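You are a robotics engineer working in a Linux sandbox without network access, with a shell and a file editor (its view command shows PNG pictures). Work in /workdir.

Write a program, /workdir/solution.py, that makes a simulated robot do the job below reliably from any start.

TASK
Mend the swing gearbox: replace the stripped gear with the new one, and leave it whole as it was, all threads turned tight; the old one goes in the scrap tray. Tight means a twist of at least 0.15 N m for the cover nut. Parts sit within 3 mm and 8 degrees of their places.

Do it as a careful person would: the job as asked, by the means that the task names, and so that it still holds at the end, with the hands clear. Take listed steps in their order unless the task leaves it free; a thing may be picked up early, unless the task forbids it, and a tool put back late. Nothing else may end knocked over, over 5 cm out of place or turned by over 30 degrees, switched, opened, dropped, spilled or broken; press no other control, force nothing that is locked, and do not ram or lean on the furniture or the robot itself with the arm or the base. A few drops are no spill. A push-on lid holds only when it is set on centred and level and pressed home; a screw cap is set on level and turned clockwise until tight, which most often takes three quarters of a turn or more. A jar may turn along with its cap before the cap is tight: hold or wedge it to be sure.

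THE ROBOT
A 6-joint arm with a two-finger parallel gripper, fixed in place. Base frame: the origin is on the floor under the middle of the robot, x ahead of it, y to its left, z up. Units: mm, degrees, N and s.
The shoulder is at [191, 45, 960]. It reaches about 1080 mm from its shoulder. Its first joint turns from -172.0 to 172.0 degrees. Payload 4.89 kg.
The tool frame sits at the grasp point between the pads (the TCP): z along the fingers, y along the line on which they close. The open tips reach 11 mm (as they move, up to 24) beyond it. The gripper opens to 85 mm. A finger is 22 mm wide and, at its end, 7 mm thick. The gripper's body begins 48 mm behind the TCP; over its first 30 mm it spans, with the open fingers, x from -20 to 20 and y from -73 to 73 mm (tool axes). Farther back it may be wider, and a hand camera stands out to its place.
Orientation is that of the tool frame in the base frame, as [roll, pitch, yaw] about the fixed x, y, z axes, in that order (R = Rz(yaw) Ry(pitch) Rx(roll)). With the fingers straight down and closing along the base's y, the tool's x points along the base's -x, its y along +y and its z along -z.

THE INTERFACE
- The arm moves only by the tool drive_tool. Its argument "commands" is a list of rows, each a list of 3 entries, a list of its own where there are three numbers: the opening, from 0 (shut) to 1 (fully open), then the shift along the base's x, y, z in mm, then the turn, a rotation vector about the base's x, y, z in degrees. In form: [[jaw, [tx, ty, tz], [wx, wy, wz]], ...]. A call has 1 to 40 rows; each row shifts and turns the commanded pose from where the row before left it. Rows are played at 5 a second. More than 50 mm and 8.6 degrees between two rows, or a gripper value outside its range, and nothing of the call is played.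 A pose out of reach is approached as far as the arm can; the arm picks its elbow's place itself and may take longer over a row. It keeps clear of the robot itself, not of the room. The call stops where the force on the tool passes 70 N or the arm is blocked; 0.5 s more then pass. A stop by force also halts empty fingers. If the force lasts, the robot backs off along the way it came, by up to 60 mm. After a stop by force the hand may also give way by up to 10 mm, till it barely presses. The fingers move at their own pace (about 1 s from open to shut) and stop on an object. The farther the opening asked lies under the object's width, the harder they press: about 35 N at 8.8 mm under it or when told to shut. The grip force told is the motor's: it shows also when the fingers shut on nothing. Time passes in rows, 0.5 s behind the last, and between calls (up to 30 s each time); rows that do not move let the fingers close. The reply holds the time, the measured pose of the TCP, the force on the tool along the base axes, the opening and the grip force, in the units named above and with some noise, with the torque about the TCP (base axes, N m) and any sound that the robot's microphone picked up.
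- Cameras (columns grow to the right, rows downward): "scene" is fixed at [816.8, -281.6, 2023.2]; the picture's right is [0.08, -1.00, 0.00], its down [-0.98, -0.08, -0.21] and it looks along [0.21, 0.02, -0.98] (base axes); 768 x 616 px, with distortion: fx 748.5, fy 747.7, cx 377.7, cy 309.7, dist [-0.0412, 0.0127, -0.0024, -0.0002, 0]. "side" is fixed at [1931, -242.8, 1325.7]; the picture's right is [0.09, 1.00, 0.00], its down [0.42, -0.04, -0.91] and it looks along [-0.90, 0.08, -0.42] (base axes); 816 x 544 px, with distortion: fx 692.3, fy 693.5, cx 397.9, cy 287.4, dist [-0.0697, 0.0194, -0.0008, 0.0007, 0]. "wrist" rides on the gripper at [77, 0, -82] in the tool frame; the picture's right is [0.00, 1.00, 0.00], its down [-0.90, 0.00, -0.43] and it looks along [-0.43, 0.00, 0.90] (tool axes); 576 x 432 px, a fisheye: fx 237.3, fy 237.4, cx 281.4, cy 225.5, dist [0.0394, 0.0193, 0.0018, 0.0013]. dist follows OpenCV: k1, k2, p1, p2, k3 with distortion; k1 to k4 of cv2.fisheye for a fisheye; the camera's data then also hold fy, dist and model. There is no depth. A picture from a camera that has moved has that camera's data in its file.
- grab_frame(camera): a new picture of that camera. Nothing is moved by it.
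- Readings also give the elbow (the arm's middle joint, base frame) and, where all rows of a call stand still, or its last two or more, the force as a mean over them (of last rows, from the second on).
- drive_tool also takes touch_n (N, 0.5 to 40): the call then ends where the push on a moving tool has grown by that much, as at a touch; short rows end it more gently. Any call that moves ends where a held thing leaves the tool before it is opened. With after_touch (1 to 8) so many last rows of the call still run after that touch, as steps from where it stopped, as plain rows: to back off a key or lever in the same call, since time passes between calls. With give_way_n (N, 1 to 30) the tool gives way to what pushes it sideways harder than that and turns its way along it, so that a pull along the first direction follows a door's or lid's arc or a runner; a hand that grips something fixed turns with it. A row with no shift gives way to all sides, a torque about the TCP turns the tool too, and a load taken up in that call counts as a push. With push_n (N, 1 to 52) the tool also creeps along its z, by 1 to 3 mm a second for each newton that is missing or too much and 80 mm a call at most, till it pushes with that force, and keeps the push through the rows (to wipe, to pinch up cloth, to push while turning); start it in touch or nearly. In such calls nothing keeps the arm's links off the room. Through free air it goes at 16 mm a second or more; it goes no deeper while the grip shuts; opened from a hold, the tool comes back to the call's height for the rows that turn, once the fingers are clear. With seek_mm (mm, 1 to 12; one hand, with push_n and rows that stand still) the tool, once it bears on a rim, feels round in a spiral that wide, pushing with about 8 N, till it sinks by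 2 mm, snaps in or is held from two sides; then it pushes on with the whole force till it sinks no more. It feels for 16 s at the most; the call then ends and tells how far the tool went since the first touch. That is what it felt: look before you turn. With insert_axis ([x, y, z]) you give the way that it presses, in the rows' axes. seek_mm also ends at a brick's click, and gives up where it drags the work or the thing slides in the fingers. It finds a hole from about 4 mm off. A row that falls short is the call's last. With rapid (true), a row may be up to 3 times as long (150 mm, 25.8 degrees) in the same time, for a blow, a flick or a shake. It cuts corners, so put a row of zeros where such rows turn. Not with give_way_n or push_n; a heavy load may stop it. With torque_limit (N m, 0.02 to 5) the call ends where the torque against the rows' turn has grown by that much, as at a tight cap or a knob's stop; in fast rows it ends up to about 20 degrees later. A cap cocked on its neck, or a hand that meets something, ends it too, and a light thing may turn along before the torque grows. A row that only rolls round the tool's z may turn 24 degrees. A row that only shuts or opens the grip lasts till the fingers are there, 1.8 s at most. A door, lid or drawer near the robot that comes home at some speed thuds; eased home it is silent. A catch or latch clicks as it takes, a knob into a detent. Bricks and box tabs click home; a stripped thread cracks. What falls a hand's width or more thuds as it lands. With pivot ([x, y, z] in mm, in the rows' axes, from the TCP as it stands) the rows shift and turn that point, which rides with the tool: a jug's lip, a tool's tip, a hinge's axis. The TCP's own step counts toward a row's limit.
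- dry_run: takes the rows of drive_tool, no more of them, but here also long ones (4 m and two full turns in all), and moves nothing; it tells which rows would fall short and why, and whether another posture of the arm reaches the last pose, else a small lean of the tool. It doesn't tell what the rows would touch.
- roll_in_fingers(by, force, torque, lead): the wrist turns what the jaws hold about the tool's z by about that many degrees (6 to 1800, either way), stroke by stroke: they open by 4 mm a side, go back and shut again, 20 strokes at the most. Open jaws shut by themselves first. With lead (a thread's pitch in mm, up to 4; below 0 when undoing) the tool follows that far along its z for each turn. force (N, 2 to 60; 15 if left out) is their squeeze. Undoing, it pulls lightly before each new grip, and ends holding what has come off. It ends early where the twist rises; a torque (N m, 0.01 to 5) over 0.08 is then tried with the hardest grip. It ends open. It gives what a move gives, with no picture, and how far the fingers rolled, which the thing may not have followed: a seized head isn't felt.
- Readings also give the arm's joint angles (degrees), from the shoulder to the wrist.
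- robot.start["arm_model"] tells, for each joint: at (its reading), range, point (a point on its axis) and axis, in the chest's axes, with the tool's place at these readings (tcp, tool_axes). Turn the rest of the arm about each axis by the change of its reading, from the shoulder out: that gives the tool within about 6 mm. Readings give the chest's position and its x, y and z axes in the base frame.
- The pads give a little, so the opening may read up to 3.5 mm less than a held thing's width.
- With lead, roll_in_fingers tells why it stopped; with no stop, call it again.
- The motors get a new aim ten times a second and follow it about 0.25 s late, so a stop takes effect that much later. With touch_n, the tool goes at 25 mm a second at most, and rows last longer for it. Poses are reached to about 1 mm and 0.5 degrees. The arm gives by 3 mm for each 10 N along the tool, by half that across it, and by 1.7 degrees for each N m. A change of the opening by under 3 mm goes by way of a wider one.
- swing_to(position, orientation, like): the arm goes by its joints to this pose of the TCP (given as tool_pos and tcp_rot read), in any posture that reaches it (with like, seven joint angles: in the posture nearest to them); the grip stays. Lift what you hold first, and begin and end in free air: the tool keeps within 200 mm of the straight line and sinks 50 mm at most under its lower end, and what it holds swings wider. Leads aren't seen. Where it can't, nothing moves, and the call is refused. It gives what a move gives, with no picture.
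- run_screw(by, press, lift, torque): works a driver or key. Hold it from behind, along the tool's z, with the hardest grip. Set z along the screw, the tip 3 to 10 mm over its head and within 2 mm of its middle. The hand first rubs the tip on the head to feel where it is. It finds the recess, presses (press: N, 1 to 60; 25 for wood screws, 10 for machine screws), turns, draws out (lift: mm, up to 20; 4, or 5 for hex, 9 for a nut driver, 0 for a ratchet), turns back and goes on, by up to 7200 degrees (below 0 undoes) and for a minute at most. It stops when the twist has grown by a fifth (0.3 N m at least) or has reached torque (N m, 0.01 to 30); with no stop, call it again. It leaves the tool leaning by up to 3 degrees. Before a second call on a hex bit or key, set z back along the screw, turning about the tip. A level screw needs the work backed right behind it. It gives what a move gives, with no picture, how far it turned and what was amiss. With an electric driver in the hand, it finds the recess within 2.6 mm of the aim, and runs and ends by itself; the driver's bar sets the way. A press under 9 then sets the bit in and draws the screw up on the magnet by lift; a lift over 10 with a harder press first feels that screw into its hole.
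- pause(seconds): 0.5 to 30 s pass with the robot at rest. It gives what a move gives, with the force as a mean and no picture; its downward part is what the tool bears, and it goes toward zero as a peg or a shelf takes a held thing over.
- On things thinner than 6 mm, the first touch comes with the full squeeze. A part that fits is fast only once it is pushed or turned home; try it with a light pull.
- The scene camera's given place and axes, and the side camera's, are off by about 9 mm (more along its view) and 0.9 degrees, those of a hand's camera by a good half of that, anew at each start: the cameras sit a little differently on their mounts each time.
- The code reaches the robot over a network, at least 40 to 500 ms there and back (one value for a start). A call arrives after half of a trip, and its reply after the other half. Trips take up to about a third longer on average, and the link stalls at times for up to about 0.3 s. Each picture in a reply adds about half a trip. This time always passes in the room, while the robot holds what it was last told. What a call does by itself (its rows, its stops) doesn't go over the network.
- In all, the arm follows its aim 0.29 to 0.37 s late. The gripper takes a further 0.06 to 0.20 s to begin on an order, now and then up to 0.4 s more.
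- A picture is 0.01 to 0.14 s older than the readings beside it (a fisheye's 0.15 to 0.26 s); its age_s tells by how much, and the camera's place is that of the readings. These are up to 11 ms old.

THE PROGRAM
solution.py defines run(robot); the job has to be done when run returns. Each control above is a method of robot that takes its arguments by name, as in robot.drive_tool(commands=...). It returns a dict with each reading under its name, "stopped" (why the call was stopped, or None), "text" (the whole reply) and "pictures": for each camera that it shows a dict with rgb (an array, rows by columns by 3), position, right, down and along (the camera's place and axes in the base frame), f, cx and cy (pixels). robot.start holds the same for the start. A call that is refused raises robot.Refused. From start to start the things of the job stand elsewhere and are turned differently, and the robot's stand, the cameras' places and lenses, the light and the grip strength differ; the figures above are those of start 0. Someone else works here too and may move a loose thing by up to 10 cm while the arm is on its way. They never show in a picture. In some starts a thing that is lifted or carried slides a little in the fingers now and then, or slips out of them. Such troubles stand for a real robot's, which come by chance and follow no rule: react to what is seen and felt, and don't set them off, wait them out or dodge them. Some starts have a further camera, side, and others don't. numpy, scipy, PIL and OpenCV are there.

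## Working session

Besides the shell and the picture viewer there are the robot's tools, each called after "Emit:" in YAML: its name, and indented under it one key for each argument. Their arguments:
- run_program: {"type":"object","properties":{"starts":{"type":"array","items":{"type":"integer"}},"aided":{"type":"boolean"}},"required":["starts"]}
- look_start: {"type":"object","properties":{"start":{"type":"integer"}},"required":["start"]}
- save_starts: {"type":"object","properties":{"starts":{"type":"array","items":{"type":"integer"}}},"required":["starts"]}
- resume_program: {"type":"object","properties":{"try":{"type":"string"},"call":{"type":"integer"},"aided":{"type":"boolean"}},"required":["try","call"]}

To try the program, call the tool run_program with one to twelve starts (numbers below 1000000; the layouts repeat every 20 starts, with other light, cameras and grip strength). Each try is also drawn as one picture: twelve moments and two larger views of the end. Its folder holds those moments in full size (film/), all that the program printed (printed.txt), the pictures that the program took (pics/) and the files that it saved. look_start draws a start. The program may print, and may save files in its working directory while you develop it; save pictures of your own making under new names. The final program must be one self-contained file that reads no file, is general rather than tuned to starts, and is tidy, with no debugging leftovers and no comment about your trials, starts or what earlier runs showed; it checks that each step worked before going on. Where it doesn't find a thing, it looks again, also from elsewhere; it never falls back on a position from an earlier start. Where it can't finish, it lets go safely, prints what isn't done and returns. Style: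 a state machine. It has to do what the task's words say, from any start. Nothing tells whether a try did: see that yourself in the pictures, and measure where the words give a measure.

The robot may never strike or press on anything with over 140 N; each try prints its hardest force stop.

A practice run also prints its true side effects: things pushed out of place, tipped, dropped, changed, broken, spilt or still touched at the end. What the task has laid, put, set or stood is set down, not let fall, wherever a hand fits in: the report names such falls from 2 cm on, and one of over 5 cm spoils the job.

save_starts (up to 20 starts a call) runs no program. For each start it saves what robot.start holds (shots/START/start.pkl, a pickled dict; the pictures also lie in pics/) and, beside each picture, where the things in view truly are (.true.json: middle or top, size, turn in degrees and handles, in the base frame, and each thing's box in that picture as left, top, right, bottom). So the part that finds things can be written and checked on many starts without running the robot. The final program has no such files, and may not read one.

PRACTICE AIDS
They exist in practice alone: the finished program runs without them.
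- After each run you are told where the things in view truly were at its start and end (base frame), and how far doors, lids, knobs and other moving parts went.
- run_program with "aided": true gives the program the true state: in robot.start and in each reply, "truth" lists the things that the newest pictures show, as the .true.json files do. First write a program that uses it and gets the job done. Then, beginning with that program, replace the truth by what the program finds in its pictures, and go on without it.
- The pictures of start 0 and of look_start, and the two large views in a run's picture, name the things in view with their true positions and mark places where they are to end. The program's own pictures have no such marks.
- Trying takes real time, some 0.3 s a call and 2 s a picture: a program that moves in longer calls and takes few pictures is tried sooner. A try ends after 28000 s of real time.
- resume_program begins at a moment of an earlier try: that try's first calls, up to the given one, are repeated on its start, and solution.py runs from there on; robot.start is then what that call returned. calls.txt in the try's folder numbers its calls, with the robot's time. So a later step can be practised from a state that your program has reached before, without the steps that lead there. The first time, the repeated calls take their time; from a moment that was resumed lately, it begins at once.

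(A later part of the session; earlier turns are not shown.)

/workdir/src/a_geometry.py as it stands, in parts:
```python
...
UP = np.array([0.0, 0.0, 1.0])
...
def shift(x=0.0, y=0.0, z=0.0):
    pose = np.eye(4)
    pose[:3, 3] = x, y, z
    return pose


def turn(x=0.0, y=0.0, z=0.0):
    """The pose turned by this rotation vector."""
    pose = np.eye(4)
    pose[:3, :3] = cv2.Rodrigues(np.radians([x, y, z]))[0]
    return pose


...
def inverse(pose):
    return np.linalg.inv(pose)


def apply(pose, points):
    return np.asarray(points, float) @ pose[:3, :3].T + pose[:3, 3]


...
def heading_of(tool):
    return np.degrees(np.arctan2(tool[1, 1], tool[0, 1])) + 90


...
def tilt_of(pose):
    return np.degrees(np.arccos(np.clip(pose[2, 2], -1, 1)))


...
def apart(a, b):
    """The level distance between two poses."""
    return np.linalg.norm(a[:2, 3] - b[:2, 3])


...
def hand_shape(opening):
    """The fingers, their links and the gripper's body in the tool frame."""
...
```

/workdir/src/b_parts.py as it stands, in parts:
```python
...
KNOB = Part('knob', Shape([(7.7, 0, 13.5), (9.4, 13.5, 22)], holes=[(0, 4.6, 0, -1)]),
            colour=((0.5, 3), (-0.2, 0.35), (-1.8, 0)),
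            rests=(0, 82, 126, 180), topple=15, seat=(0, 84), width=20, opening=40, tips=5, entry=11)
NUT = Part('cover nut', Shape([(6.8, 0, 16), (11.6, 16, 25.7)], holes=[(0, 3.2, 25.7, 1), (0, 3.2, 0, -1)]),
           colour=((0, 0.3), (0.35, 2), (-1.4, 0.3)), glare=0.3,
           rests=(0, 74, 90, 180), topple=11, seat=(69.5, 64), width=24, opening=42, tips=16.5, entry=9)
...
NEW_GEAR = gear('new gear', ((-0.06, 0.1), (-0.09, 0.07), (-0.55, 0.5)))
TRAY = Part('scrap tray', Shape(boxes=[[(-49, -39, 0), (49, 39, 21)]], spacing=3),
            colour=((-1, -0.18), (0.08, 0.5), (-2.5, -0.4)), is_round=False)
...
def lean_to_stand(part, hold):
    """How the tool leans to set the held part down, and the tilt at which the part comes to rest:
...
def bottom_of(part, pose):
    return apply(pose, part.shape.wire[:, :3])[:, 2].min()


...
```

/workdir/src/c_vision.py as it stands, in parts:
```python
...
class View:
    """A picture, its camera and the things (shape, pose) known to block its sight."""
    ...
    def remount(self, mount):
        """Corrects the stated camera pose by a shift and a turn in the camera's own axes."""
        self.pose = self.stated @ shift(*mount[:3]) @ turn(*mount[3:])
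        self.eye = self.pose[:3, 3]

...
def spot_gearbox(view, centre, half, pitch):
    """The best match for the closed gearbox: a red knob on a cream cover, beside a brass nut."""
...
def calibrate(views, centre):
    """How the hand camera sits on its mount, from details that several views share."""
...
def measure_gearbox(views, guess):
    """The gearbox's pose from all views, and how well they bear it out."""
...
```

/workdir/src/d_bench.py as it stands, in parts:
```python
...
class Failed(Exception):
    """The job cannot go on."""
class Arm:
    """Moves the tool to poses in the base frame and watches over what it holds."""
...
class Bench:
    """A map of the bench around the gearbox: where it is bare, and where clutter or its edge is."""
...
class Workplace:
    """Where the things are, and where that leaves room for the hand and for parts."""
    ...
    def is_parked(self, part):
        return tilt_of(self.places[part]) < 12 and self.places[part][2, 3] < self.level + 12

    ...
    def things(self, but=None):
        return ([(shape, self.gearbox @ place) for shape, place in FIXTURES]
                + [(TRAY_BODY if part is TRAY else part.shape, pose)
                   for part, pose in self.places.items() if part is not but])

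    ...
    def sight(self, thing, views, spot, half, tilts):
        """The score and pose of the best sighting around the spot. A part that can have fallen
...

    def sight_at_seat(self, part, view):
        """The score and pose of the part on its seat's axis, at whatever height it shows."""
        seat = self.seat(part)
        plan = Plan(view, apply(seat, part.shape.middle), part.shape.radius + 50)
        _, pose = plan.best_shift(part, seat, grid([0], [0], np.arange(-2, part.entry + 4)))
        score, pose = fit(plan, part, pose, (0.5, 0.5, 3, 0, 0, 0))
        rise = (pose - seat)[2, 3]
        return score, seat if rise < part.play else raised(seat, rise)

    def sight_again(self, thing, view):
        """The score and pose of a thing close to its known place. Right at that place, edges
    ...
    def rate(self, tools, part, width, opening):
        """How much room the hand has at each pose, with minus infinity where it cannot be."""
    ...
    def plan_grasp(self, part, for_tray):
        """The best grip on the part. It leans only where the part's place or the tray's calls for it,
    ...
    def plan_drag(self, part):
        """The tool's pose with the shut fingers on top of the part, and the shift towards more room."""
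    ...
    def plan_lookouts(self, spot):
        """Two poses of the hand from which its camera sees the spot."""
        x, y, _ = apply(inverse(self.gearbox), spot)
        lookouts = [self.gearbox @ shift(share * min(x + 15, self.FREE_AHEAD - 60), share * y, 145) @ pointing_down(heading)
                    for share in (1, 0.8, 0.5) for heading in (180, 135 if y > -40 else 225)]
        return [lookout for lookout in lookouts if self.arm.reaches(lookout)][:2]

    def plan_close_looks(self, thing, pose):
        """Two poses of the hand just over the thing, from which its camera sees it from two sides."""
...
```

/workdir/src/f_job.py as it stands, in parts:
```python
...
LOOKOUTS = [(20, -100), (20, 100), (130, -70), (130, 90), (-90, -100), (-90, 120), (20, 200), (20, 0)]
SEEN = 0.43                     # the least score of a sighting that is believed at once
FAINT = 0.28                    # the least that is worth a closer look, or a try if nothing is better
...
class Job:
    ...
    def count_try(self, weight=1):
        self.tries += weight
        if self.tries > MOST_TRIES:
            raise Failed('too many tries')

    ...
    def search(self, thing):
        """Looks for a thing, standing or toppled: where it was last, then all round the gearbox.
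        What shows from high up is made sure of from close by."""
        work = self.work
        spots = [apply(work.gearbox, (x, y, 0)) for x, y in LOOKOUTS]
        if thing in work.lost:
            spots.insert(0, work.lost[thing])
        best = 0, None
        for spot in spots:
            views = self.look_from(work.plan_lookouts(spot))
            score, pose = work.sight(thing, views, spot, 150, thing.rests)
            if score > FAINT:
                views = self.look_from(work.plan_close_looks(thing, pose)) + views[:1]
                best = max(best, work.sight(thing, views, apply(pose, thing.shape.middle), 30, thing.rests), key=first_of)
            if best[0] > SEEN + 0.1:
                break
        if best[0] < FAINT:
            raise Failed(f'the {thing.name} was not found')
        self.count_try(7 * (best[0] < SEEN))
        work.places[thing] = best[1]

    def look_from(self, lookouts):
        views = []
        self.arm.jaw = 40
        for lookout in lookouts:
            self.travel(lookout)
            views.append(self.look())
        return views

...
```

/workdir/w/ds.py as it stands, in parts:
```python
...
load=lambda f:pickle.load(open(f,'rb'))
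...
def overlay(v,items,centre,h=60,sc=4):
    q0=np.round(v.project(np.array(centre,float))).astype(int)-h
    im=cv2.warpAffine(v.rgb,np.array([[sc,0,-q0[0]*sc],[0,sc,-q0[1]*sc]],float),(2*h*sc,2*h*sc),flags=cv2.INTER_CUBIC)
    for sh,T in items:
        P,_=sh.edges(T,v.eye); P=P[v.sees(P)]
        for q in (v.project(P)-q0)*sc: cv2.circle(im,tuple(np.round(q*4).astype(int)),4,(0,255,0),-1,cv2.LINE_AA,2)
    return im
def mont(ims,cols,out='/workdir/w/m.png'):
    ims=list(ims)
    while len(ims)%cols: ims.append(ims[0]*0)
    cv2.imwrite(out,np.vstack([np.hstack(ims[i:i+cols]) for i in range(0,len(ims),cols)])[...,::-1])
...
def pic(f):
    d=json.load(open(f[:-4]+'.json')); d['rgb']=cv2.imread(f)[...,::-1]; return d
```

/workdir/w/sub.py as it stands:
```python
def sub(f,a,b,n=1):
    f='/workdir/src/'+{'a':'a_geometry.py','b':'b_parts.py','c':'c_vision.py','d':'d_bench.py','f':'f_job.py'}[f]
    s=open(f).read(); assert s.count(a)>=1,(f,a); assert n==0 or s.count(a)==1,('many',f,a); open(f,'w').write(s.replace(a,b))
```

```bash
cd /workdir/w; cat > t30.py <<'E'
from ds import *
fs=[f'/workdir/runs/052_start303/pics/{n:03d}_wrist.png' for n in (83,87,90,92,94,96,188,190,192,194,196,198,202,269,271,274,276,278,280)]
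ims=[]
for f in fs:
    p=pic(f); v=View(p,np.zeros(6))
    c=np.array([345,-650,770.])
    d=np.linalg.norm(v.eye-c)
    im=overlay(v,[],c,h=64,sc=2); cv2.putText(im,f[-13:-10]+' %d'%d,(3,14),0,.5,(255,0,255)); ims.append(im)
mont(ims,5)
E
python t30.py
```

```text
(no output)
```

View /workdir/w/m.png

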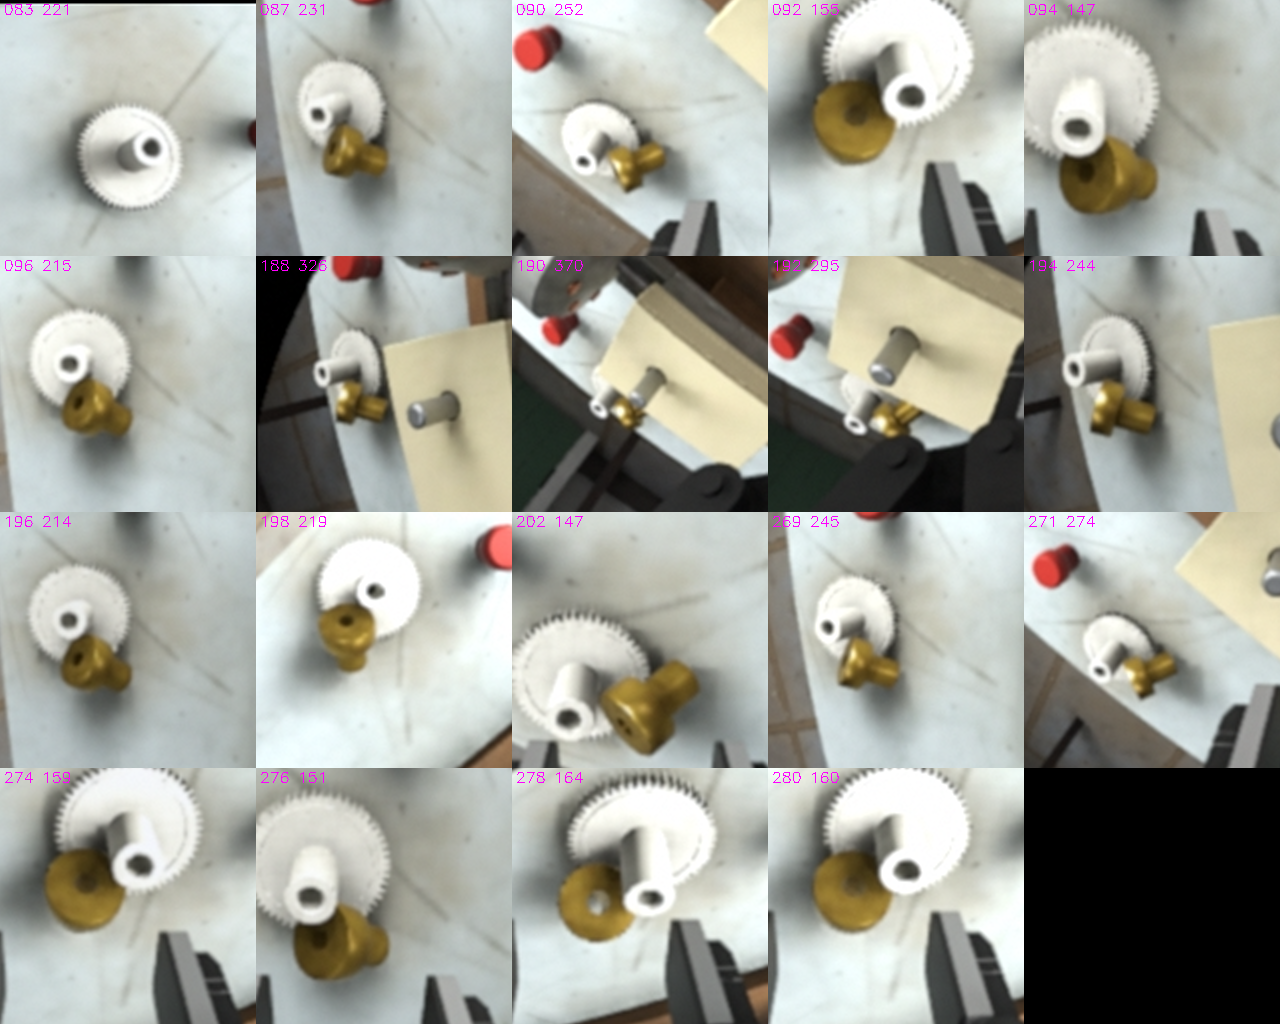

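```bash
cd /workdir; cat src/c_vision.py
```

```text
# ---------------------------------------------------------------- vision

class View:
    """A picture, its camera and the things (shape, pose) known to block its sight."""

    def __init__(self, picture, mount=np.zeros(6), blinds=()):
        self.rgb = np.ascontiguousarray(picture['rgb'], np.uint8)
        self.soft = cv2.GaussianBlur(self.rgb.astype(np.float32), (0, 0), 0.7)
        self.focal = np.array([picture['f'], picture.get('fy', picture['f'])])
        self.centre = np.array([picture['cx'], picture['cy']])
        self.fisheye = picture.get('model') == 'fisheye'
        self.lens = np.array(picture.get('dist', np.zeros(5)), float)
        left, _, right = np.linalg.svd(np.array([picture['right'], picture['down'], picture['along']]).T)
        self.stated = shift(*picture['position'])
        self.stated[:3, :3] = left @ right
        self.blinds = list(blinds)
        self.remount(mount)

    def remount(self, mount):
        """Corrects the stated camera pose by a shift and a turn in the camera's own axes."""
        self.pose = self.stated @ shift(*mount[:3]) @ turn(*mount[3:])
        self.eye = self.pose[:3, 3]

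    def project(self, points):
        local = (points - self.eye) @ self.pose[:3, :3]
        k = self.lens
        if self.fisheye:
            off = np.hypot(local[..., 0], local[..., 1]) + 1e-9
            angle = np.arctan2(off, local[..., 2])
            a = angle ** 2
            bent = local[..., :2] * (angle * (1 + a * (k[0] + a * (k[1] + a * (k[2] + a * k[3])))) / off)[..., None]
        else:
            flat = (local[..., :2] / local[..., 2:].clip(1e-3)).clip(-1.5, 1.5)
            a = (flat ** 2).sum(-1, keepdims=True)
            skew = np.array([k[3], k[2]])
            bent = flat * (1 + a * (k[0] + a * (k[1] + a * k[4])) + 2 * (flat @ skew)[..., None]) + a * skew
        return bent * self.focal + self.centre

    def sees(self, points):
        pixels = self.project(points)
        seen = ((pixels > 3) & (pixels < np.array(self.rgb.shape[1::-1]) - 4)).all(1)
        if self.fisheye:
            seen &= np.linalg.norm(pixels - self.centre, axis=1) < 1.12 * self.focal[0]
        for shape, pose in self.blinds:
            seen &= ~shape.hides(pose, points, self.eye)
        return seen

    def nearest_edges(self, pixels, normals, reach):
        """How far along each normal the clearest colour step lies, and its strength."""
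        steps = span(reach + 1, 0.5)
        where = (pixels[:, None] + steps[:, None] * normals[:, None]).astype(np.float32)
        colours = cv2.remap(self.soft, where[..., 0], where[..., 1], cv2.INTER_CUBIC)
        slope = np.linalg.norm(colours[:, 2:] - colours[:, :-2], axis=2)
        before, here, after, steps = slope[:, :-2], slope[:, 1:-1], slope[:, 2:], steps[2:-2]
        peaks = np.where((here >= before) & (here > after), np.sqrt(here) * np.exp(-0.5 * (steps / reach) ** 2), 0)
        best = np.arange(len(pixels)), peaks.argmax(1)
        bend = np.minimum(before[best] - 2 * here[best] + after[best], -1e-6)
        return steps[best[1]] + (0.25 * (before[best] - after[best]) / bend).clip(-1, 1), here[best] * (peaks[best] > 0)


class Plan:
    """A view redrawn on a level square around a centre, for matching parts against."""

    def __init__(self, view, centre, half, pitch=1.0):
        self.view, self.centre, self.pitch = view, np.array(centre, float), pitch
        self.axis = span(half, pitch)
        count = len(self.axis)
        self.points = self.centre + grid(self.axis, self.axis, [0])
        pixels = view.project(self.points).reshape(count, count, 2).astype(np.float32)
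        self.rgb = cv2.remap(view.soft, pixels[..., 0], pixels[..., 1], cv2.INTER_LINEAR)
        coarse = self.points.reshape(count, count, 3)[1::3, 1::3]
        seen = view.sees(coarse.reshape(-1, 3)).reshape(coarse.shape[:2]).astype(np.uint8)
        self.seen = cv2.resize(seen, (count, count), interpolation=cv2.INTER_NEAREST) > 0
        self.seen[[0, -1]] = self.seen[:, [0, -1]] = False
        self.hues = self.read_hues()
        self.grain = self.read_grain()
        self.matches = {}

    def read_hues(self):
        """Colour ratios and lightness, measured against the light grey of the bench."""
        sample = self.view.soft[::6, ::6].reshape(-1, 3) + 6
        greyish = sample[(sample.min(1) > 0.7 * sample.max(1)) & (sample.min(1) > 40)]
        white = np.full(3, 200.0)
        if len(greyish) > 50:
            level = greyish.sum(1)
            white = np.median(greyish[level >= np.percentile(level, 70)], axis=0)
        ratio = (self.rgb + 6) / white.astype(np.float32)
        red, green, blue = np.log(ratio).transpose(2, 0, 1)
        return np.stack([red - green, green - blue, np.log(ratio.mean(2))], -1)

    def read_grain(self):
        """The direction of the edge at each cell, its angle doubled, as a complex number."""
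        smooth = cv2.GaussianBlur(np.sqrt(self.rgb + 6), (0, 0), 0.9)
        along_x, along_y = np.gradient(smooth, axis=(0, 1))
        grain = ((along_x + 1j * along_y) ** 2).sum(2)
        energy = cv2.GaussianBlur((along_x ** 2 + along_y ** 2).sum(2), (0, 0), 1.5)
        grain = grain / (0.5 * np.abs(grain) + 0.5 * energy + 0.012) * self.seen
        return grain.astype(np.complex64)

    def match(self, part):
        """How well each cell has the part's colour, from 0 to 1."""
        if part not in self.matches:
            low, high = np.array(part.colour, np.float32).T
            hidden = (self.rgb - 238).clip(0, 10) / 50      # how much brighter a blown-out channel may truly be
            beyond = np.maximum(low - self.hues - hidden, self.hues - high - hidden[..., [1, 2, 2]] * np.float32([1, 1, 0]))
            beyond = beyond.clip(0) / np.float32([0.04, 0.04, 0.2])
            glare = np.float32(part.glare) * (self.rgb[..., :2] > 248).all(2)
            self.matches[part] = np.maximum(np.exp(-0.5 * (beyond ** 2).sum(2)), glare) * self.seen
        return self.matches[part]

    def flatten(self, points):
        eye = self.view.eye
        return eye[:2] + (points[..., :2] - eye[:2]) * (eye[2] - self.centre[2]) / (eye[2] - points[..., 2:])

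    def cells(self, points):
        index = np.rint((self.flatten(points) - self.centre[:2] - self.axis[0]) / self.pitch).astype(np.int32)
        index = index.clip(0, len(self.axis) - 1)
        return index[..., 0], index[..., 1]

    def mean(self, values, cells, least=0.6):
        """Means over the cells in sight. Where few of them are, the mean fades."""
        return values.sum(-1) / np.maximum(self.seen[cells].sum(-1), least * values.shape[-1] + 1e-6)

    def judge(self, part, pose, shifts=np.zeros((1, 3))):
        """For each shift of the pose, how well the part's edges and its colour show there."""
        points, ways = part.shape.edges(pose, self.view.eye)
        way = unit(self.flatten(points + 0.1 * ways) - self.flatten(points)) @ [1, 1j]
        cells = self.cells(points + shifts[:, None])
        edges = self.mean(-(self.grain[cells] * way.conj() ** 2).real, cells)
        cells = self.cells(part.shape.face(pose, self.view.eye) + shifts[:, None])
        return edges + 0.5 * np.minimum(self.mean(self.match(part)[cells], cells) / 0.7, 1) - 0.5

    def washed_out(self, part, pose):
        """The share of the part's edges that lie in blown-out white, where none could show."""
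        points, _ = part.shape.edges(pose, self.view.eye)
        return (cv2.erode(self.rgb.min(2), np.ones((3, 3)))[self.cells(points)] > 248).mean()

    def best_shift(self, part, pose, shifts):
        scores = self.judge(part, pose, shifts)
        return scores.max(), shift(*shifts[scores.argmax()]) @ pose

    def search(self, part, attitudes, half):
        """The likeliest poses of the part up to this far from the centre. An attitude is a pose
        of it whose height holds and whose place on the level is open."""
        size = int(0.8 * part.shape.radius / self.pitch) | 1
        colour = cv2.blur(self.match(part), (size, size))
        relief = cv2.blur(np.abs(self.grain), (2 * size + 1, 2 * size + 1))
        found = []
        for attitude in attitudes:
            middle = apply(attitude, part.shape.middle)
            for x, y in grid(span(half, 36), span(half, 36)):
                tile = np.r_[self.centre[:2] + (x, y), middle[2]]
                shifts = grid(span(18, 2), span(18, 2), [0])
                cells = self.cells(tile + shifts)
                promise = np.minimum(colour[cells], 0.6) * (relief[cells] > 0.15)
                shifts = shifts[promise > min(0.5, 0.5 * part.shape.radius / 50)]
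                if len(shifts):
                    found.append(self.best_shift(part, shift(*(tile - middle)) @ attitude, shifts))
        found.sort(key=first_of, reverse=True)
        return [pose for _, pose in found[:24]]


def refine(views, members, pose, leeway, reaches=(4, 3, 2, 1.5, 1.5)):
    """Fits a pose to the edges in the views. Members (shape, place) ride on the pose. Leeway
    tells how far it may plausibly shift along and turn about the base's axes."""
    frame = shift(*pose[:3, 3])
    leeway = np.array(leeway, float)
    free = np.flatnonzero(leeway)
    change = np.zeros(6)

    def motion(step):
        return frame @ shift(*step[:3]) @ turn(*step[3:]) @ inverse(frame)

    for reach in reaches:
        normal, target = np.diag(leeway[free] ** -2), -change[free] / leeway[free] ** 2
        now = motion(change)
        placed = [(shape, now @ pose @ place) for shape, place in members]
        nudges = [motion(change + 0.01 * np.eye(6)[k]) @ inverse(now) for k in free]
        for view in views:
            points, ways = (np.vstack(a) for a in zip(*(shape.edges(p, view.eye) for shape, p in placed)))
            seen = view.sees(points)
            for shape, p in placed:
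                seen &= ~shape.hides(p, points, view.eye)
            if seen.sum() < 10:
                continue
            points, ways = points[seen], ways[seen]
            pixels = view.project(points)
            across = unit(view.project(points + 0.1 * ways) - pixels)[:, ::-1] * (1, -1)
            offset, strength = view.nearest_edges(pixels, across, reach)
            slopes = np.array([((view.project(apply(n, points)) - pixels) * across).sum(1) / 0.01 for n in nudges])
            weighted = slopes * 0.3 * np.minimum(strength / 15, 1) / (1 + (2 * offset / reach) ** 2)
            normal, target = normal + weighted @ slopes.T, target + weighted @ offset
        change[free] += np.linalg.solve(normal, target)
    return motion(change) @ pose


def fit(plan, part, guess, leeway):
    """The part's pose near a guess, and how well the picture bears it out."""
    pose = refine([plan.view], [(part.shape, np.eye(4))], guess, leeway)
    return plan.judge(part, pose)[0], pose


def sightings(views, part, centre, half, attitudes, support):
    """Poses of the part around the centre, each with how well all views bear it out. A wide area
    is searched in the first view alone. support tells the height of what lies under a pose."""
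    plans = [Plan(view, centre, half + part.shape.radius) for view in views]
    guesses = []
    for finder in plans[:1 if half > 30 else 2]:
        for guess in finder.search(part, attitudes, half):
            middle = apply(guess, part.shape.middle)
            judges = [plan for plan in plans if plan.view.sees(middle[None])[0]] or [finder]
            rises = np.arange(0, 19 if len(judges) > 1 else 1, 2)
            shifts = rises[:, None] * (finder.view.eye - middle) / (finder.view.eye - middle)[2]
            scores = np.mean([plan.judge(part, guess, shifts) for plan in judges], axis=0)
            guesses.append((scores.max(), shift(*shifts[scores.argmax()]) @ guess, judges))
    found = []
    about = shift(*part.shape.middle)
    for _, guess, judges in sorted(guesses, key=first_of, reverse=True)[:12]:
        seeing, members = [plan.view for plan in judges], [(part.shape, inverse(about))]
        pose = refine(seeing, members, guess @ about, (3, 3, 1, 4, 4, 6), reaches=(4, 3, 3, 2, 2, 1.5)) @ inverse(about)
        level = support(part, pose)
        resting = settle(part, pose, level)
        if resting is not None:
            resting = refine(seeing, members, resting @ about, (3, 3, 0, 0, 0, 6)) @ inverse(about)
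            found.append((np.mean([plan.judge(part, resting) for plan in judges]), resting))
        if bottom_of(part, pose) > level - 2:
            found.append((np.mean([plan.judge(part, pose) for plan in judges]) - 0.13, pose))
    return found


def spot_gearbox(view, centre, half, pitch):
    """The best match for the closed gearbox: a red knob on a cream cover, beside a brass nut."""
    plan = Plan(view, centre + UP * 105, half, pitch)
    red = plan.match(KNOB)
    spots = cv2.GaussianBlur(red, (0, 0), 5 / pitch) - 2 * cv2.GaussianBlur(red, (0, 0), 16 / pitch)
    spots[spots < cv2.dilate(spots, np.ones((9, 9)))] = 0
    shifts = grid(span(4, 2), span(4, 2), [0])
    best = 0, None
    for index in np.argsort(-spots.ravel())[:8]:
        for yaw in range(0, 360, 8) if spots.flat[index] > 0.05 else ():
            pose = shift(*plan.points[index, :2], centre[2]) @ turn(z=yaw)
            scores = sum(plan.judge(part, pose @ seat_of(part), shifts) for part in (KNOB, COVER, NUT)) / 3
            if scores.max() > best[0]:
                best = scores.max(), shift(*shifts[scores.argmax()]) @ pose
    return best


def calibrate(views, centre):
    """How the hand camera sits on its mount, from details that several views share."""
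    features = []
    for view in views:
        plan = Plan(view, centre, 260)
        grey = plan.rgb.mean(2).astype(np.uint8)
        keys, codes = cv2.SIFT_create(1500, contrastThreshold=0.012).detectAndCompute(
            grey, cv2.erode(plan.seen.astype(np.uint8), np.ones((15, 15))))
        small = [k for k, key in enumerate(keys) if key.size < 12]
        if len(small) > 10:
            points = centre + [(keys[k].pt[1] - 260, keys[k].pt[0] - 260, 0) for k in small]
            features.append((view, points, unit(points - view.eye) @ view.pose[:3, :3], codes[small]))
    pairs = []
    for (one, points, rays, codes), (other, points2, rays2, codes2) in itertools.combinations(features, 2):
        if np.linalg.norm(one.eye - other.eye) > 25:
            pairs += [(one.stated, rays[a.queryIdx], other.stated, rays2[a.trainIdx])
                      for a, b in cv2.BFMatcher().knnMatch(codes, codes2, k=2)
                      if a.distance < 0.75 * b.distance and np.linalg.norm(points[a.queryIdx] - points2[a.trainIdx]) < 70]
    if len(pairs) < 100:
        return None
    cameras, rays, cameras2, rays2 = (np.array(column) for column in zip(*pairs))

    def misses(mount):
        """By how many pixels the two rays of each pair fail to meet."""
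        correction = shift(*mount[:3]) @ turn(*mount[3:])
        a, b = cameras @ correction, cameras2 @ correction
        ray_a, ray_b = np.einsum('nij,nj->ni', a[:, :3, :3], rays), np.einsum('nij,nj->ni', b[:, :3, :3], rays2)
        base = (b - a)[:, :3, 3]
        plane_a, plane_b = np.cross(base, ray_a), np.cross(base, ray_b)
        return views[0].focal[0] * (plane_a * ray_b).sum(1) / np.sqrt((plane_a ** 2 + plane_b ** 2).sum(1))

    mount = np.zeros(6)
    for scale in (4, 1.2, 0.4):
        mount = least_squares(misses, mount, loss='cauchy', f_scale=scale).x
    return mount if (np.abs(misses(mount)) < 0.6).mean() > 0.4 else None


def measure_gearbox(views, guess):
    """The gearbox's pose from all views, and how well they bear it out."""
    parts = KNOB, COVER, NUT
    plans = [Plan(view, apply(guess, (30, 0, 80)), 140) for view in views]
    pose = guess
    for half, step in ((20, 4), (4, 1.5)):
        shifts = grid(span(half, step), span(half, step), span(2 * half, step))
        scores = sum(plan.judge(part, pose @ seat_of(part), shifts) for plan in plans for part in parts)
        pose = shift(*shifts[scores.argmax()]) @ pose
    pose = refine(views, [(part.shape, seat_of(part)) for part in parts], pose, (5, 5, 5, 0, 0, 8),
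                  reaches=(7, 5, 4, 3, 2, 1.5, 1.5))
    return np.mean([plan.judge(part, pose @ seat_of(part)) for plan in plans for part in parts]), pose
```

```bash
cd /workdir; cat src/b_parts.py; cat w/t21.py; cat w/harness.py
```

```text
# ---------------------------------------------------------------- the things of the job

@dataclass(eq=False)
class Part:
    name: str
    shape: Shape
    colour: tuple               # ranges of log(red / green), log(green / blue) and log(lightness)
    glare: float = 0            # how well a blown-out white counts as its colour
    rests: tuple = (0,)         # the tilts at which it can lie on a level surface
    topple: float = 0           # let go at a tilt up to this, it still comes to stand
    most_lean: float = 65       # of the tool while it sets the part down
    seat: tuple = (0, 0)        # x and z of its foot in the gearbox's frame
    width: float = 0            # where the fingers hold it
    opening: float = 0          # of the fingers, to come and go
    tips: float = 0             # height of the finger tips over its foot
    entry: float = 0            # height over its seat from which it can meet anything
    play: float = 3             # how far over its seat it may seem when it is home
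    grip_x: float = 0
    is_round: bool = True


def gear(name, colour):
    return Part(name, Shape([(21.4, 0, 5.2), (6.8, 5.2, 28.3)], holes=[(0, 3.3, 28.3, 1), (0, 3.3, 0, -1)]),
                colour, rests=(0, 122, 180), topple=40,
                seat=(27.6, 44), width=14, opening=25, tips=13, entry=21, play=4.5)


KNOB = Part('knob', Shape([(7.7, 0, 13.5), (9.4, 13.5, 22)], holes=[(0, 4.6, 0, -1)]),
            colour=((0.5, 3), (-0.2, 0.35), (-1.8, 0)),
            rests=(0, 82, 126, 180), topple=15, seat=(0, 84), width=20, opening=40, tips=5, entry=11)
NUT = Part('cover nut', Shape([(6.8, 0, 16), (11.6, 16, 25.7)], holes=[(0, 3.2, 25.7, 1), (0, 3.2, 0, -1)]),
           colour=((0, 0.3), (0.35, 2), (-1.4, 0.3)), glare=0.3,
           rests=(0, 74, 90, 180), topple=11, seat=(69.5, 64), width=24, opening=42, tips=16.5, entry=9)
COVER = Part('cover', Shape(boxes=[[(-25.8, -28.9, 0), (58.2, 28.9, 16.5)], [(58.2, -9.6, 0), (79.4, 9.6, 4)]],
                            holes=[(0, 5, 16.5, 1), (69.5, 3.6, 4, 1), (69.5, 3.6, 0, -1)], spacing=2),
             colour=((0.02, 0.14), (0.11, 0.3), (-0.7, 0.3)),
             rests=(0, -90, 180), topple=73, most_lean=74, seat=(0, 60), width=58, opening=78, tips=6, entry=22,
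             grip_x=20, is_round=False)
SPINDLE = Part('clutch spindle', Shape([(7, 0, 8), (13.8, 8, 14.6), (7.6, 14.6, 28.6), (4.4, 28.6, 50.2)]),
               colour=((-0.12, 0.1), (-0.15, 0.08), (-4, -0.85)),
               rests=(0, 105), topple=12, seat=(0, 44), width=9, opening=28, tips=31.5, entry=21, play=4)
OLD_GEAR = gear('stripped gear', ((0.22, 0.9), (0.17, 1.0), (-2, -0.5)))
NEW_GEAR = gear('new gear', ((-0.06, 0.1), (-0.09, 0.07), (-0.55, 0.5)))
TRAY = Part('scrap tray', Shape(boxes=[[(-49, -39, 0), (49, 39, 21)]], spacing=3),
            colour=((-1, -0.18), (0.08, 0.5), (-2.5, -0.4)), is_round=False)


def hollow_box(low, high, floor, *more):
    """An open box with thin walls and its floor at this height, and more boxes with it."""
    (x, y, z), (x2, y2, top) = low, high
    return Shape(boxes=[[low, (x2, y2, floor)], [low, (x + 3, y2, top)], [low, (x2, y + 3, top)],
                        [(x2 - 3, y, z), high], [(x, y2 - 3, z), high], *more], spacing=7)


TRAY_FLOOR = 4
TRAY_BODY = hollow_box((-50, -40, 0), (50, 40, 22), TRAY_FLOOR)
BOARD = Shape(boxes=[[(-150, -42, 0), (103, 69, 8)]], spacing=20)
HOUSING = hollow_box((-25, -27, 8), (57, 27, 65), 44, [(57, -11, 8), (82, 11, 60)], [(66, -4, 60), (73, 4, 72)],
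                     [(25, -3, 44), (31, 3, 65)], [(-25, 8, 44), (8, 21, 59)], [(86, -36, 8), (98, -24, 22)])
MOTOR = Shape([(46, 50, 123), (5, 20, 160)], spacing=20)
FIXTURES = [(BOARD, shift()), (HOUSING, shift()), (MOTOR, shift(0, 14, 52) @ turn(y=-90))]
BENCH_GUESS = 760
NUT_STANDOFF = 5                # how much higher than home the nut stands before it is turned on
HOVER = 32                      # how far back from a grasp the open hand is clear of the part


@dataclass
class Grip:
    """The tool's pose on a part, the part's width there and the opening to come and go with."""
    tool: np.ndarray
    width: float
    opening: float
    is_upright: bool = True     # whether the part stands as it is taken


def seat_of(part):
    return shift(part.seat[0], 0, part.seat[1])


def grasp_of(part, heading=180, lean=0):
    """The tool's usual pose in the frame of the part that it holds."""
    return shift(part.grip_x, 0, part.tips + 8) @ pointing_down(heading, lean) @ shift(z=8 - tip_reach(part.width))


def pinches_of(part, heading, lean):
    """Every way to hold the part with the tool turned so: the tool's pose in the part's frame,
    the width held, and how far the grip is from failing."""
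    wire = part.shape.wire[::2, :3]
    for radius, bottom, top in part.shape.drums or [(part.width / 2, 0, part.shape.height)]:
        wider = wire[np.abs(wire[:, 1]) > radius + 0.3]
        line = grid([part.grip_x], [0], np.arange(bottom + 0.5, top))
        for z, depth in grid(np.arange(bottom + 2, top, 2.5), (3, 5, 8)):
            grasp = shift(part.grip_x, 0, z) @ pointing_down(heading, lean) @ shift(z=depth - tip_reach(2 * radius))
            across, _, along = apply(inverse(grasp), line).T
            within = np.sort(np.minimum(11 - np.abs(across), tip_reach(2 * radius) - along))[-4]
            free = hand_shape(2 * radius).distance(grasp, wider).min(initial=9)
            if within > 2.5 and free > 1.5:
                yield grasp, 2 * radius, min(within, free + 1, 7)


def lean_to_stand(part, hold):
    """How the tool leans to set the held part down, and the tilt at which the part comes to rest:
    upright if the hand can lean that far, else on its side."""
    lean = np.degrees(np.arctan2(hold[0, 2], -hold[2, 2]))
    lean += 360 * (lean < -150)
    for rest in 0, np.copysign(part.rests[1], lean):
        tool_lean = np.clip(lean - rest, -25, part.most_lean)
        if abs(lean - rest - tool_lean) <= part.topple:
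            break
    return tool_lean, rest


def bottom_of(part, pose):
    return apply(pose, part.shape.wire[:, :3])[:, 2].min()


def attitudes_of(part, tilts, level):
    """The part lying on a level at these tilts, turned every way that shows."""
    poses = [turn(z=yaw) @ turn(y=tilt) for tilt in tilts
             for yaw in range(0, 360, 9 if not part.is_round else 360 if tilt % 180 == 0 else 20)]
    return [raised(pose, level - bottom_of(part, pose)) for pose in poses]


def settle(part, pose, level):
    """The pose at rest on the level that is next to this pose, or None if there is none near."""
    excess = min((tilt_of(pose) - abs(rest) for rest in part.rests), key=abs)
    if abs(excess) > 9 or abs(bottom_of(part, pose) - level) > 4.5:
        return None
    middle = shift(*apply(pose, part.shape.middle))
    pose = middle @ turn(*unit(np.cross(pose[:3, 2], UP)) * excess) @ inverse(middle) @ pose
    return raised(pose, level - bottom_of(part, pose))
# offline rescue planning on the recorded drops
from ds import *
class Rb: pass
by={q.name:q for q in TN}
def workplace(run):
    st=int(run.split('start')[1]); r=Rb(); r.start=load(f'/workdir/shots/{st%20}/start.pkl')
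    src=run if glob.glob(f'/workdir/runs/{run}/snap_*survey.pkl') else f'017_start{st}'
    snaps=sorted(glob.glob(f'/workdir/runs/{src}/snap_*survey.pkl')); s=load(glob.glob(f'/workdir/runs/{src}/snap_{len(snaps)+2:03d}_*.pkl')[0])
    w=Workplace(Arm(r),s['G']); V=[View(x['pic'],s['mount'],[(hand_shape(x['opening']),x['tool'])]) for x in map(load,snaps[-8:])]
    w.places={by[n]:q for n,q in s['places'].items()}; w.bench=Bench(V,s['G'],w.things()); w.views=V; return w
def G(w,p): return apply(inverse(w.gearbox),p).round(0)
def lean(t): return tilt_of(t@turn(x=180))
if __name__=='__main__':
    W={}
    for n,name,P,places in load('dropfits.pkl'):
        if n not in W: W[n]=workplace(n)
        w=W[n]; part=by[name]; w.places={by[k]:q for k,q in places.items()}; w.places[part]=P; o=f'{n} {name[:8]} tilt {tilt_of(P):.0f} at {G(w,apply(P,part.shape.middle))}'
        for k in range(4):
            if tilt_of(w.places[part])<12: break
            t0=time.time(); g=w.plan_grasp(part,False); t1=time.time()
            if g is None: o+=' NO GRASP'; break
            hold=inverse(g.tool)@w.places[part]; del w.places[part]
            T=w.plan_parking(part,hold,g.width,g.opening); t2=time.time()
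            o+=f'\n      grip w{g.width:.0f} lean {lean(g.tool):.0f} rate {w.rate([g.tool],part,g.width,g.opening)[0]:.0f} ({t1-t0:.0f}s)'
            if T is None: o+=' NO PARK'; break
            Q=T@hold; tl,rest=lean_to_stand(part,hold)
            o+=f' -> at {G(w,apply(Q,part.shape.middle))} tool lean {tl:.0f} h {wrap(heading_of(T)-yaw_of(w.gearbox)):.0f} part tilt {tilt_of(Q):.0f} rest {rest:.0f} fall {bottom_of(part,Q)-w.level:.1f} rate {w.rate([T],part,g.width,g.opening)[0]:.0f} ({t2-t1:.0f}s)'
            mid=shift(*apply(Q,part.shape.middle)); Q=mid@turn(*unit(np.cross(Q[:3,2],UP))*(tilt_of(Q)-abs(rest)))@inverse(mid)@Q
            w.places[part]=raised(Q,w.level-bottom_of(part,Q))
        if '\n' in o or 'NO' in o: print(o,flush=True)


# ======== development harness
import builtins as _bi, pickle as _pk, time as _tm
np.set_printoptions(suppress=True,precision=1,linewidth=200)
_TN={KNOB:'swing knob',NUT:'cover nut',COVER:'gearbox cover',SPINDLE:'clutch spindle',OLD_GEAR:'stripped gear',NEW_GEAR:'new gear',TRAY:'scrap tray'}
class _Robot:
    def __init__(s,r):
        s.r=r; s.start=r.start; s.Refused=r.Refused; s.f=open('log.txt','w'); s.job=None; s.truth={}; s.n=0; s.calls=0; s.state=''; s.last=r.start; s.take(r.start)
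    def take(s,rep):
        tr=rep.get('truth',[])
        if isinstance(tr,dict): tr=tr.get('things',[])
        s.seen=[t['name'] for t in tr]
        for t in tr: s.truth[t['name']]=t
    def G(s,p):
        w=s.job and s.job.work
        return apply(inverse(w.gearbox),p) if w else np.array(p)
    def say(s,*a): s.f.write(' '.join(map(str,a))+'\n'); s.f.flush()
    def __getattr__(s,name):
        def call(**k):
            rep=getattr(s.r,name)(**k); s.calls+=1
            if name=='grab_frame':
                s.take(rep); s.n+=1; j=s.job
                d=dict(pic=rep['pictures'][k['camera']],tool=j.arm.pose,opening=j.arm.opening,truth=dict(s.truth),seen=s.seen,mount=j.arm.mount,G=j.work and j.work.gearbox,places={p.name:q for p,q in j.work.places.items()} if j.work else {},hold=j.hold,held=j.arm.held,part=j.steps and j.part.name,left=len(j.steps),grip=j.grip and vars(j.grip))
                _pk.dump(d,open(f'snap_{s.n:03d}_{s.state}.pkl','wb')); s.say('   ',s.calls,'SNAP',s.n); return rep
            if 'tool_pos' not in rep: return rep
            s.last=rep
            extra=[l for l in rep['text'].split('\n') if l.split(':')[0] not in ('time','tool_pos','tcp_rot','force','wrist_torque','opening','grasp_force','joint angles','elbow','chest position','chest axes',"joints allow a turn about the tool's z of",'mean force')]
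            R=np.eye(4); R[:3,:3]=Rotation.from_euler('xyz',rep['tcp_rot'],degrees=True).as_matrix()
            y=yaw_of(s.job.work.gearbox) if s.job.work else 0
            o={a:b for a,b in k.items() if a!='commands'}
            s.say('   ',s.calls,name[:5],len(k.get('commands',[])),o or '','t',rep['time'],'p',s.G(rep['tool_pos']),'h %.0f/%.0f'%(wrap(heading_of(R)-y),tilt_of(R@turn(x=180))),'F',rep['force'],'op',rep['opening'],'j7',rep['joint angles'][-1],[e[:95] for e in extra] or '')
            return rep
        return call
    def cmp(s,part,pose):
        t=s.truth.get(_TN[part]); o=f'{s.G(pose[:3,3])} tilt {tilt_of(pose):.1f}'
        if t: o+=f' err {s.G(apply(pose,part.shape.middle))-s.G(t["centre"])} truetilt {t["tilt"]}'+('' if _TN[part] in s.seen else ' (old)')
        return o
def run(robot):
    if 'truth' not in robot.start: return Job(robot).run()
    R=_Robot(robot); job=Job(R); R.job=job
    def state(name):
        f=getattr(job,name)
        def g():
            R.state=name; R.say('==',name,job.steps and job.part.name,'try',job.tries,'cpu %.0f'%_tm.process_time()); return f()
        setattr(job,name,g)
    for n in _STATES:
        if hasattr(job,n): state(n)
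    def after(obj,name,fn):
        f=getattr(obj,name)
        def g(*a,**k):
            r=f(*a,**k); fn(r,*a); return r
        setattr(obj,name,g)
    after(Workplace,'sight',lambda r,w,t,*a:R.say('  sight',t.name,'%.2f'%r[0],R.cmp(t,r[1])))
    after(Workplace,'sight_again',lambda r,w,t,*a:R.say('  again',t.name,'%.2f'%r[0],R.cmp(t,r[1])))
    after(Workplace,'plan_rescue',lambda r,w,t,p:R.say('  rescue',r and (R.G(r.tool[:3,3]),'lean %.0f'%tilt_of(r.tool@turn(x=180)),'in part',(inverse(p)@r.tool)[:3,3],r.width,lean_to_stand(t,inverse(r.tool)@p))))
    g=globals(); f0=g['fit']
    def fit2(*a,**k):
        r=f0(*a,**k); R.fit=r[0]; return r
    g['fit']=fit2
    after(job,'measure_hold',lambda r:R.say('  hold',(job.hold@grasp_of(job.part))[:3,3],R.cmp(job.part,job.arm.pose@job.hold)))
    def pr(*a): R.say('!!',*a); _bi.print(*a)
    g['print']=lambda *a: R.say('!!',*a) if a and str(a[0]).endswith(('bench.','seat.','tray.')) else pr(*a)
    if '_dev' in g: g['_dev'](job,R)
    job.run(); print('time',R.last['time'],'cpu %.0f'%_tm.process_time(),'pics',R.n,'calls',R.calls)
_STATES='find_gearbox survey approach grasp drag unscrew lift carry set_down insert start_thread tighten release verify recover back_off give_up finish'.split()
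```

```bash
cd /workdir/w; grep -n "CAMERA" ../src/a_geometry.py; cat ../runs/052_start303/pics/092_wrist.json | tr -d ' \n' | cut -c1-700; echo; cat > t31.py <<'E'
from ds import *
class Rb: pass
Rc=np.array([[0,1,0],[-0.9,0,-0.43],[-0.43,0,0.9]]).T; Rc/=np.linalg.norm(Rc,axis=0); C=shift(77,0,-82); C[:3,:3]=Rc
def vw(run,n,mount,op):
    p=pic(f'/workdir/runs/{run}/pics/{n:03d}_wrist.png'); v=View(p,mount); v.tool=v.stated@inverse(C); v.blinds=[(hand_shape(op),v.tool)]; return v
def rebuild(run,ns):
    st=int(run.split('start')[1]); r=Rb(); r.start=load(f'/workdir/shots/{st%20}/start.pkl')
    arm=Arm(r); z=np.zeros(6)
    _,g=spot_gearbox(View(pic(f'/workdir/runs/{run}/pics/000_scene.png')),np.r_[apply(arm.chest,(350,0,0))[:2],760],1000,2)
    _,g=spot_gearbox(vw(run,ns[0],z,85),g[:3,3],200,1.5)
    V=[vw(run,n,z,85) for n in ns[1:]]
    m=calibrate(V,g[:3,3]+5*UP); arm.mount=m
    for v in V: v.remount(m)
    s,G=measure_gearbox(V,g); w=Workplace(arm,G)
    for t in TRAY,NEW_GEAR:
        s,p=w.sight(t,V,apply(G,(30,0,0)),250,[0]); w.places[t]=p; print(t.name,s,p[:3,3])
    w.bench=Bench(V,G,w.things()); return w
if __name__=='__main__':
    run='052_start303'; w=rebuild(run,[5,7,9,12,14,17,19,22,24]); m=w.arm.mount
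    w.places[KNOB]=shift(280,-648,w.level); del w.places[NUT]
    pickle.dump((w.gearbox,m,{k.name:v for k,v in w.places.items()},w.bench.margins),open('w303.pkl','wb'))
    far=[vw(run,n,m,40) for n in (87,90)]; near=[vw(run,n,m,40) for n in (92,94)]
    t=time.time(); s,p=w.sight(NUT,far,np.array([360,-620,800.]),150,NUT.rests); print(s,apply(p,NUT.shape.middle),tilt_of(p),time.time()-t)
    for tilts in NUT.rests,tuple(range(0,181,20)):
        t=time.time(); s,q=w.sight(NUT,near+far[:1],apply(p,NUT.shape.middle),30,tilts); print(s,apply(q,NUT.shape.middle),tilt_of(q),bottom_of(NUT,q)-w.level,time.time()-t)
    for v in near+far: print('gear again',w.sight_again(NEW_GEAR,v)[0])
    s,g=w.sight(NEW_GEAR,near+far[:1],w.places[NEW_GEAR][:3,3],60,[0]); print('gear',s,g[:3,3])
    w.places[NEW_GEAR]=g
    for tilts in NUT.rests,tuple(range(0,181,20)):
        t=time.time(); s,q=w.sight(NUT,near+far[:1],apply(p,NUT.shape.middle),30,tilts); print(s,apply(q,NUT.shape.middle),tilt_of(q),bottom_of(NUT,q)-w.level,time.time()-t)
E
python t31.py
```

```text
18:CAMERA = 77, 0, -82             # the hand camera's place in the tool frame
{"position":[320.4,-728.0,902.1],"right":[-0.8678,0.497,0.0033],"down":[0.45,0.7828,0.4297],"along":[0.211,0.3744,-0.903],"f":237.3,"cx":281.4,"cy":225.5,"fy":237.4,"dist":[0.0394,0.0193,0.0018,0.0013],"model":"fisheye","age_s":0.196}

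scrap tray 0.7944633008825147 [ 538.41 -559.93  759.19]
new gear 0.7932401199978802 [ 346.62 -638.5   759.19]
0.3239167801563379 [ 359.06 -661.59  770.79] 89.99999999999395 1.9062612056732178
0.26273699568604447 [ 355.31 -660.97  775.49] 70.29900939221415 5.571294608801281 0.6445648670196533
0.4943570793948494 [ 356.14 -661.4   772.74] 54.69740376870276 0.5802813236223301 1.0949726104736328
gear again 0.05157751491121343
gear again 0.1865053345986709
gear again 0.09248688495782187
gear again 0.08836461297247222
gear 0.8210012611970862 [ 334.05 -671.58  759.19]
0.26911146755542636 [ 346.92 -671.36  776.23] 90.0000000000037 5.446948302602095 0.6323585510253906
0.4943570793948494 [ 356.14 -661.4   772.74] 54.69740376870276 0.5802813236223301 1.08101487159729
```

```bash
cd /workdir; cmp solution.py runs/052_start300/solution.py && echo same; cat w/drops.py; cat w/sub.py
```

```text
same

def _dev(job,R):
    """Drops parts on purpose to practise the rescue."""
    rng=np.random.default_rng(int(abs(R.start['tool_pos'][0]*10))+int(R.start['pictures']['wrist']['rgb'].sum()%1000))
    todo={k for k in range(1,11) if rng.random()<_P}; real=job.carry
    def carry():
        part,arm,work=job.part,job.arm,job.work
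        if len(job.steps) not in todo or not job.grip.is_upright or (part is COVER and rng.random()<.5): return real()
        todo.discard(len(job.steps))
        T=work.plan_parking(part,job.hold,job.grip.width,job.grip.opening)
        if rng.random()<.3:
            goal=raised(work.plan_seating(part,inverse(grasp_of(part))),part.entry+14) if job.goal==SEAT else raised(T,36)
            pts=np.vstack([hand_points(40,20),apply(job.hold,part.shape.dots)])
            a,b=work.plan_leg(arm.pose,goal,pts); arm.go(a); f=rng.uniform(0.1,1); arm.go(arm.way(a,b,[f])[0]); how='natural %.2f'%f
        else:
            job.travel(raised(T,70)); lean=0 if part is COVER else rng.uniform(35,60)
            goal=raised(T,rng.uniform(10,35)); c=apply(goal@job.hold,part.shape.middle)
            for h in rng.permutation([0,45,-45,90,-90]):
                g=shift(*c)@turn(z=h)@turn(*(goal[:3,1]*lean))@shift(*-c)@goal
                if work.rate([g],part,job.grip.width,job.grip.opening)[0]>5 or not lean: break
            else: g=raised(T,85)
            arm.go(raised(g,50),rest=1); arm.go(g,rest=1); how='lean %.0f'%tilt_of(g@turn(x=180))
        R.say('!! DROP',part.name,how); arm.set_jaw(min(85,part.opening+10)); arm.go(raised(arm.pose,50),rest=3); raise Slipped
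    job.carry=carry
_P=.45
def sub(f,a,b,n=1):
    f='/workdir/src/'+{'a':'a_geometry.py','b':'b_parts.py','c':'c_vision.py','d':'d_bench.py','f':'f_job.py'}[f]
    s=open(f).read(); assert s.count(a)>=1,(f,a); assert n==0 or s.count(a)==1,('many',f,a); open(f,'w').write(s.replace(a,b))
```

```bash
cd /workdir/w; python - <<'E'
from sub import sub
sub('f','''        What shows from high up is made sure of from close by."""''','''        What shows from high up is made sure of from close by, where it may lean at any tilt."""''')
sub('f','''        best = 0, None
        for spot in spots:
            views = self.look_from(work.plan_lookouts(spot))
            score, pose = work.sight(thing, views, spot, 150, thing.rests)
            if score > FAINT:
                views = self.look_from(work.plan_close_looks(thing, pose)) + views[:1]
                best = max(best, work.sight(thing, views, apply(pose, thing.shape.middle), 30, thing.rests), key=first_of)
            if best[0] > SEEN + 0.1:
                break
        if best[0] < FAINT:
            raise Failed(f'the {thing.name} was not found')
        self.count_try(7 * (best[0] < SEEN))
        work.places[thing] = best[1]
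''','''        best = 0, None, []
        for spot in spots:
            views = self.look_from(work.plan_lookouts(spot))
            score, pose = work.sight(thing, views, spot, 150, thing.rests)
            if score > FAINT:
                views = self.look_from(work.plan_close_looks(thing, pose)) + views[:1]
                tilts = thing.rests + PROPPED * thing.is_round
                best = max(best, (*work.sight(thing, views, apply(pose, thing.shape.middle), 30, tilts), views), key=first_of)
            if best[0] > SEEN + 0.1:
                break
        score, pose, views = best
        if score < FAINT:
            raise Failed(f'the {thing.name} was not found')
        self.count_try(7 * (score < SEEN))
        work.note_neighbours(views, pose[:3, 3])
        work.places[thing] = pose
''')
sub('f','''SEEN = 0.43 ''','''PROPPED = 25, 50, 150           # further tilts to try for a round part that may lean on another
SEEN = 0.43 ''')
sub('d','''    def sight_at_seat(self, part, view):''','''    def note_neighbours(self, views, spot):
        """Corrects the place of each loose thing that is clearly seen to have come near the spot."""
        for thing in [thing for thing in self.places if self.is_parked(thing)]:
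            score, pose = self.sight(thing, views, spot, 60, [0])
            if score > SEEN + 0.15 and apart(pose, self.places[thing]) > 4:
                self.places[thing] = pose

    def sight_at_seat(self, part, view):''')
E
cat > t32.py <<'E'
from t31 import *
run='052_start303'; w=rebuild(run,[5,7,9,12,14,17,19,22,24]); m=w.arm.mount
w.places[KNOB]=shift(280,-648,w.level); del w.places[NUT]
far=[vw(run,n,m,40) for n in (87,90)]; near=[vw(run,n,m,40) for n in (92,94)]
for tl in NUT.rests,NUT.rests+PROPPED:
    t=time.time(); s,p=w.sight(NUT,far,np.array([360,-620,800.]),150,tl); print('far',s,tilt_of(p),time.time()-t)
s,q=w.sight(NUT,near+far[:1],apply(p,NUT.shape.middle),30,NUT.rests+PROPPED); print(s,apply(q,NUT.shape.middle),tilt_of(q))
t=time.time(); w.note_neighbours(near+far[:1],q[:3,3]); print({k.name:v[:3,3] for k,v in w.places.items()},time.time()-t)
for th in TN: print(th.name, w.sight(th,near+far[:1],q[:3,3],60,[0])[0])
w.places[NUT]=q; g=w.plan_grasp(NUT,False)
print(g and (g.tool[:3,3],tilt_of(g.tool@turn(x=180)),heading_of(g.tool),g.width,w.rate([g.tool],NUT,g.width,g.opening),lean_to_stand(NUT,inverse(g.tool)@q)))
print(w.plan_drag(NUT))
E
python t32.py
```

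```text
scrap tray 0.7944633008825147 [ 538.41 -559.93  759.19]
new gear 0.7932401199978802 [ 346.62 -638.5   759.19]
far 0.3239167801563379 89.99999999999395 1.847965955734253
far 0.3239167801563379 89.99999999999395 2.8475329875946045
0.4861355538665608 [ 356.24 -661.46  772.49] 53.19802826434169
{'knob': array([ 280.  , -648.  ,  759.19]), 'cover': array([ 358.51, -535.21,  819.19]), 'clutch spindle': array([ 358.51, -535.21,  803.19]), 'stripped gear': array([ 386.11, -535.16,  803.19]), 'scrap tray': array([ 538.41, -559.93,  759.19]), 'new gear': array([ 334.05, -671.58,  759.19])} 0.5388326644897461
knob 0.0
cover nut 0.0
cover 0.0
clutch spindle 0.0
stripped gear 0.02998947813462131
new gear 0.8244072269769759
scrap tray 0.0
(array([ 351.33, -668.82,  793.19]), np.float64(15.000000000000018), np.float64(236.28246544277837), 23.2, array([-10.3]), (np.float64(38.19802826434168), 0))
(array([[  -0.48,    0.87,   -0.13,  356.92],
       [   0.84,    0.5 ,    0.22, -669.95],
       [   0.26,    0.  ,   -0.97,  812.47],
       [   0.  ,    0.  ,    0.  ,    1.  ]]), array([-17.5 ,  30.31,   0.  ]))
```

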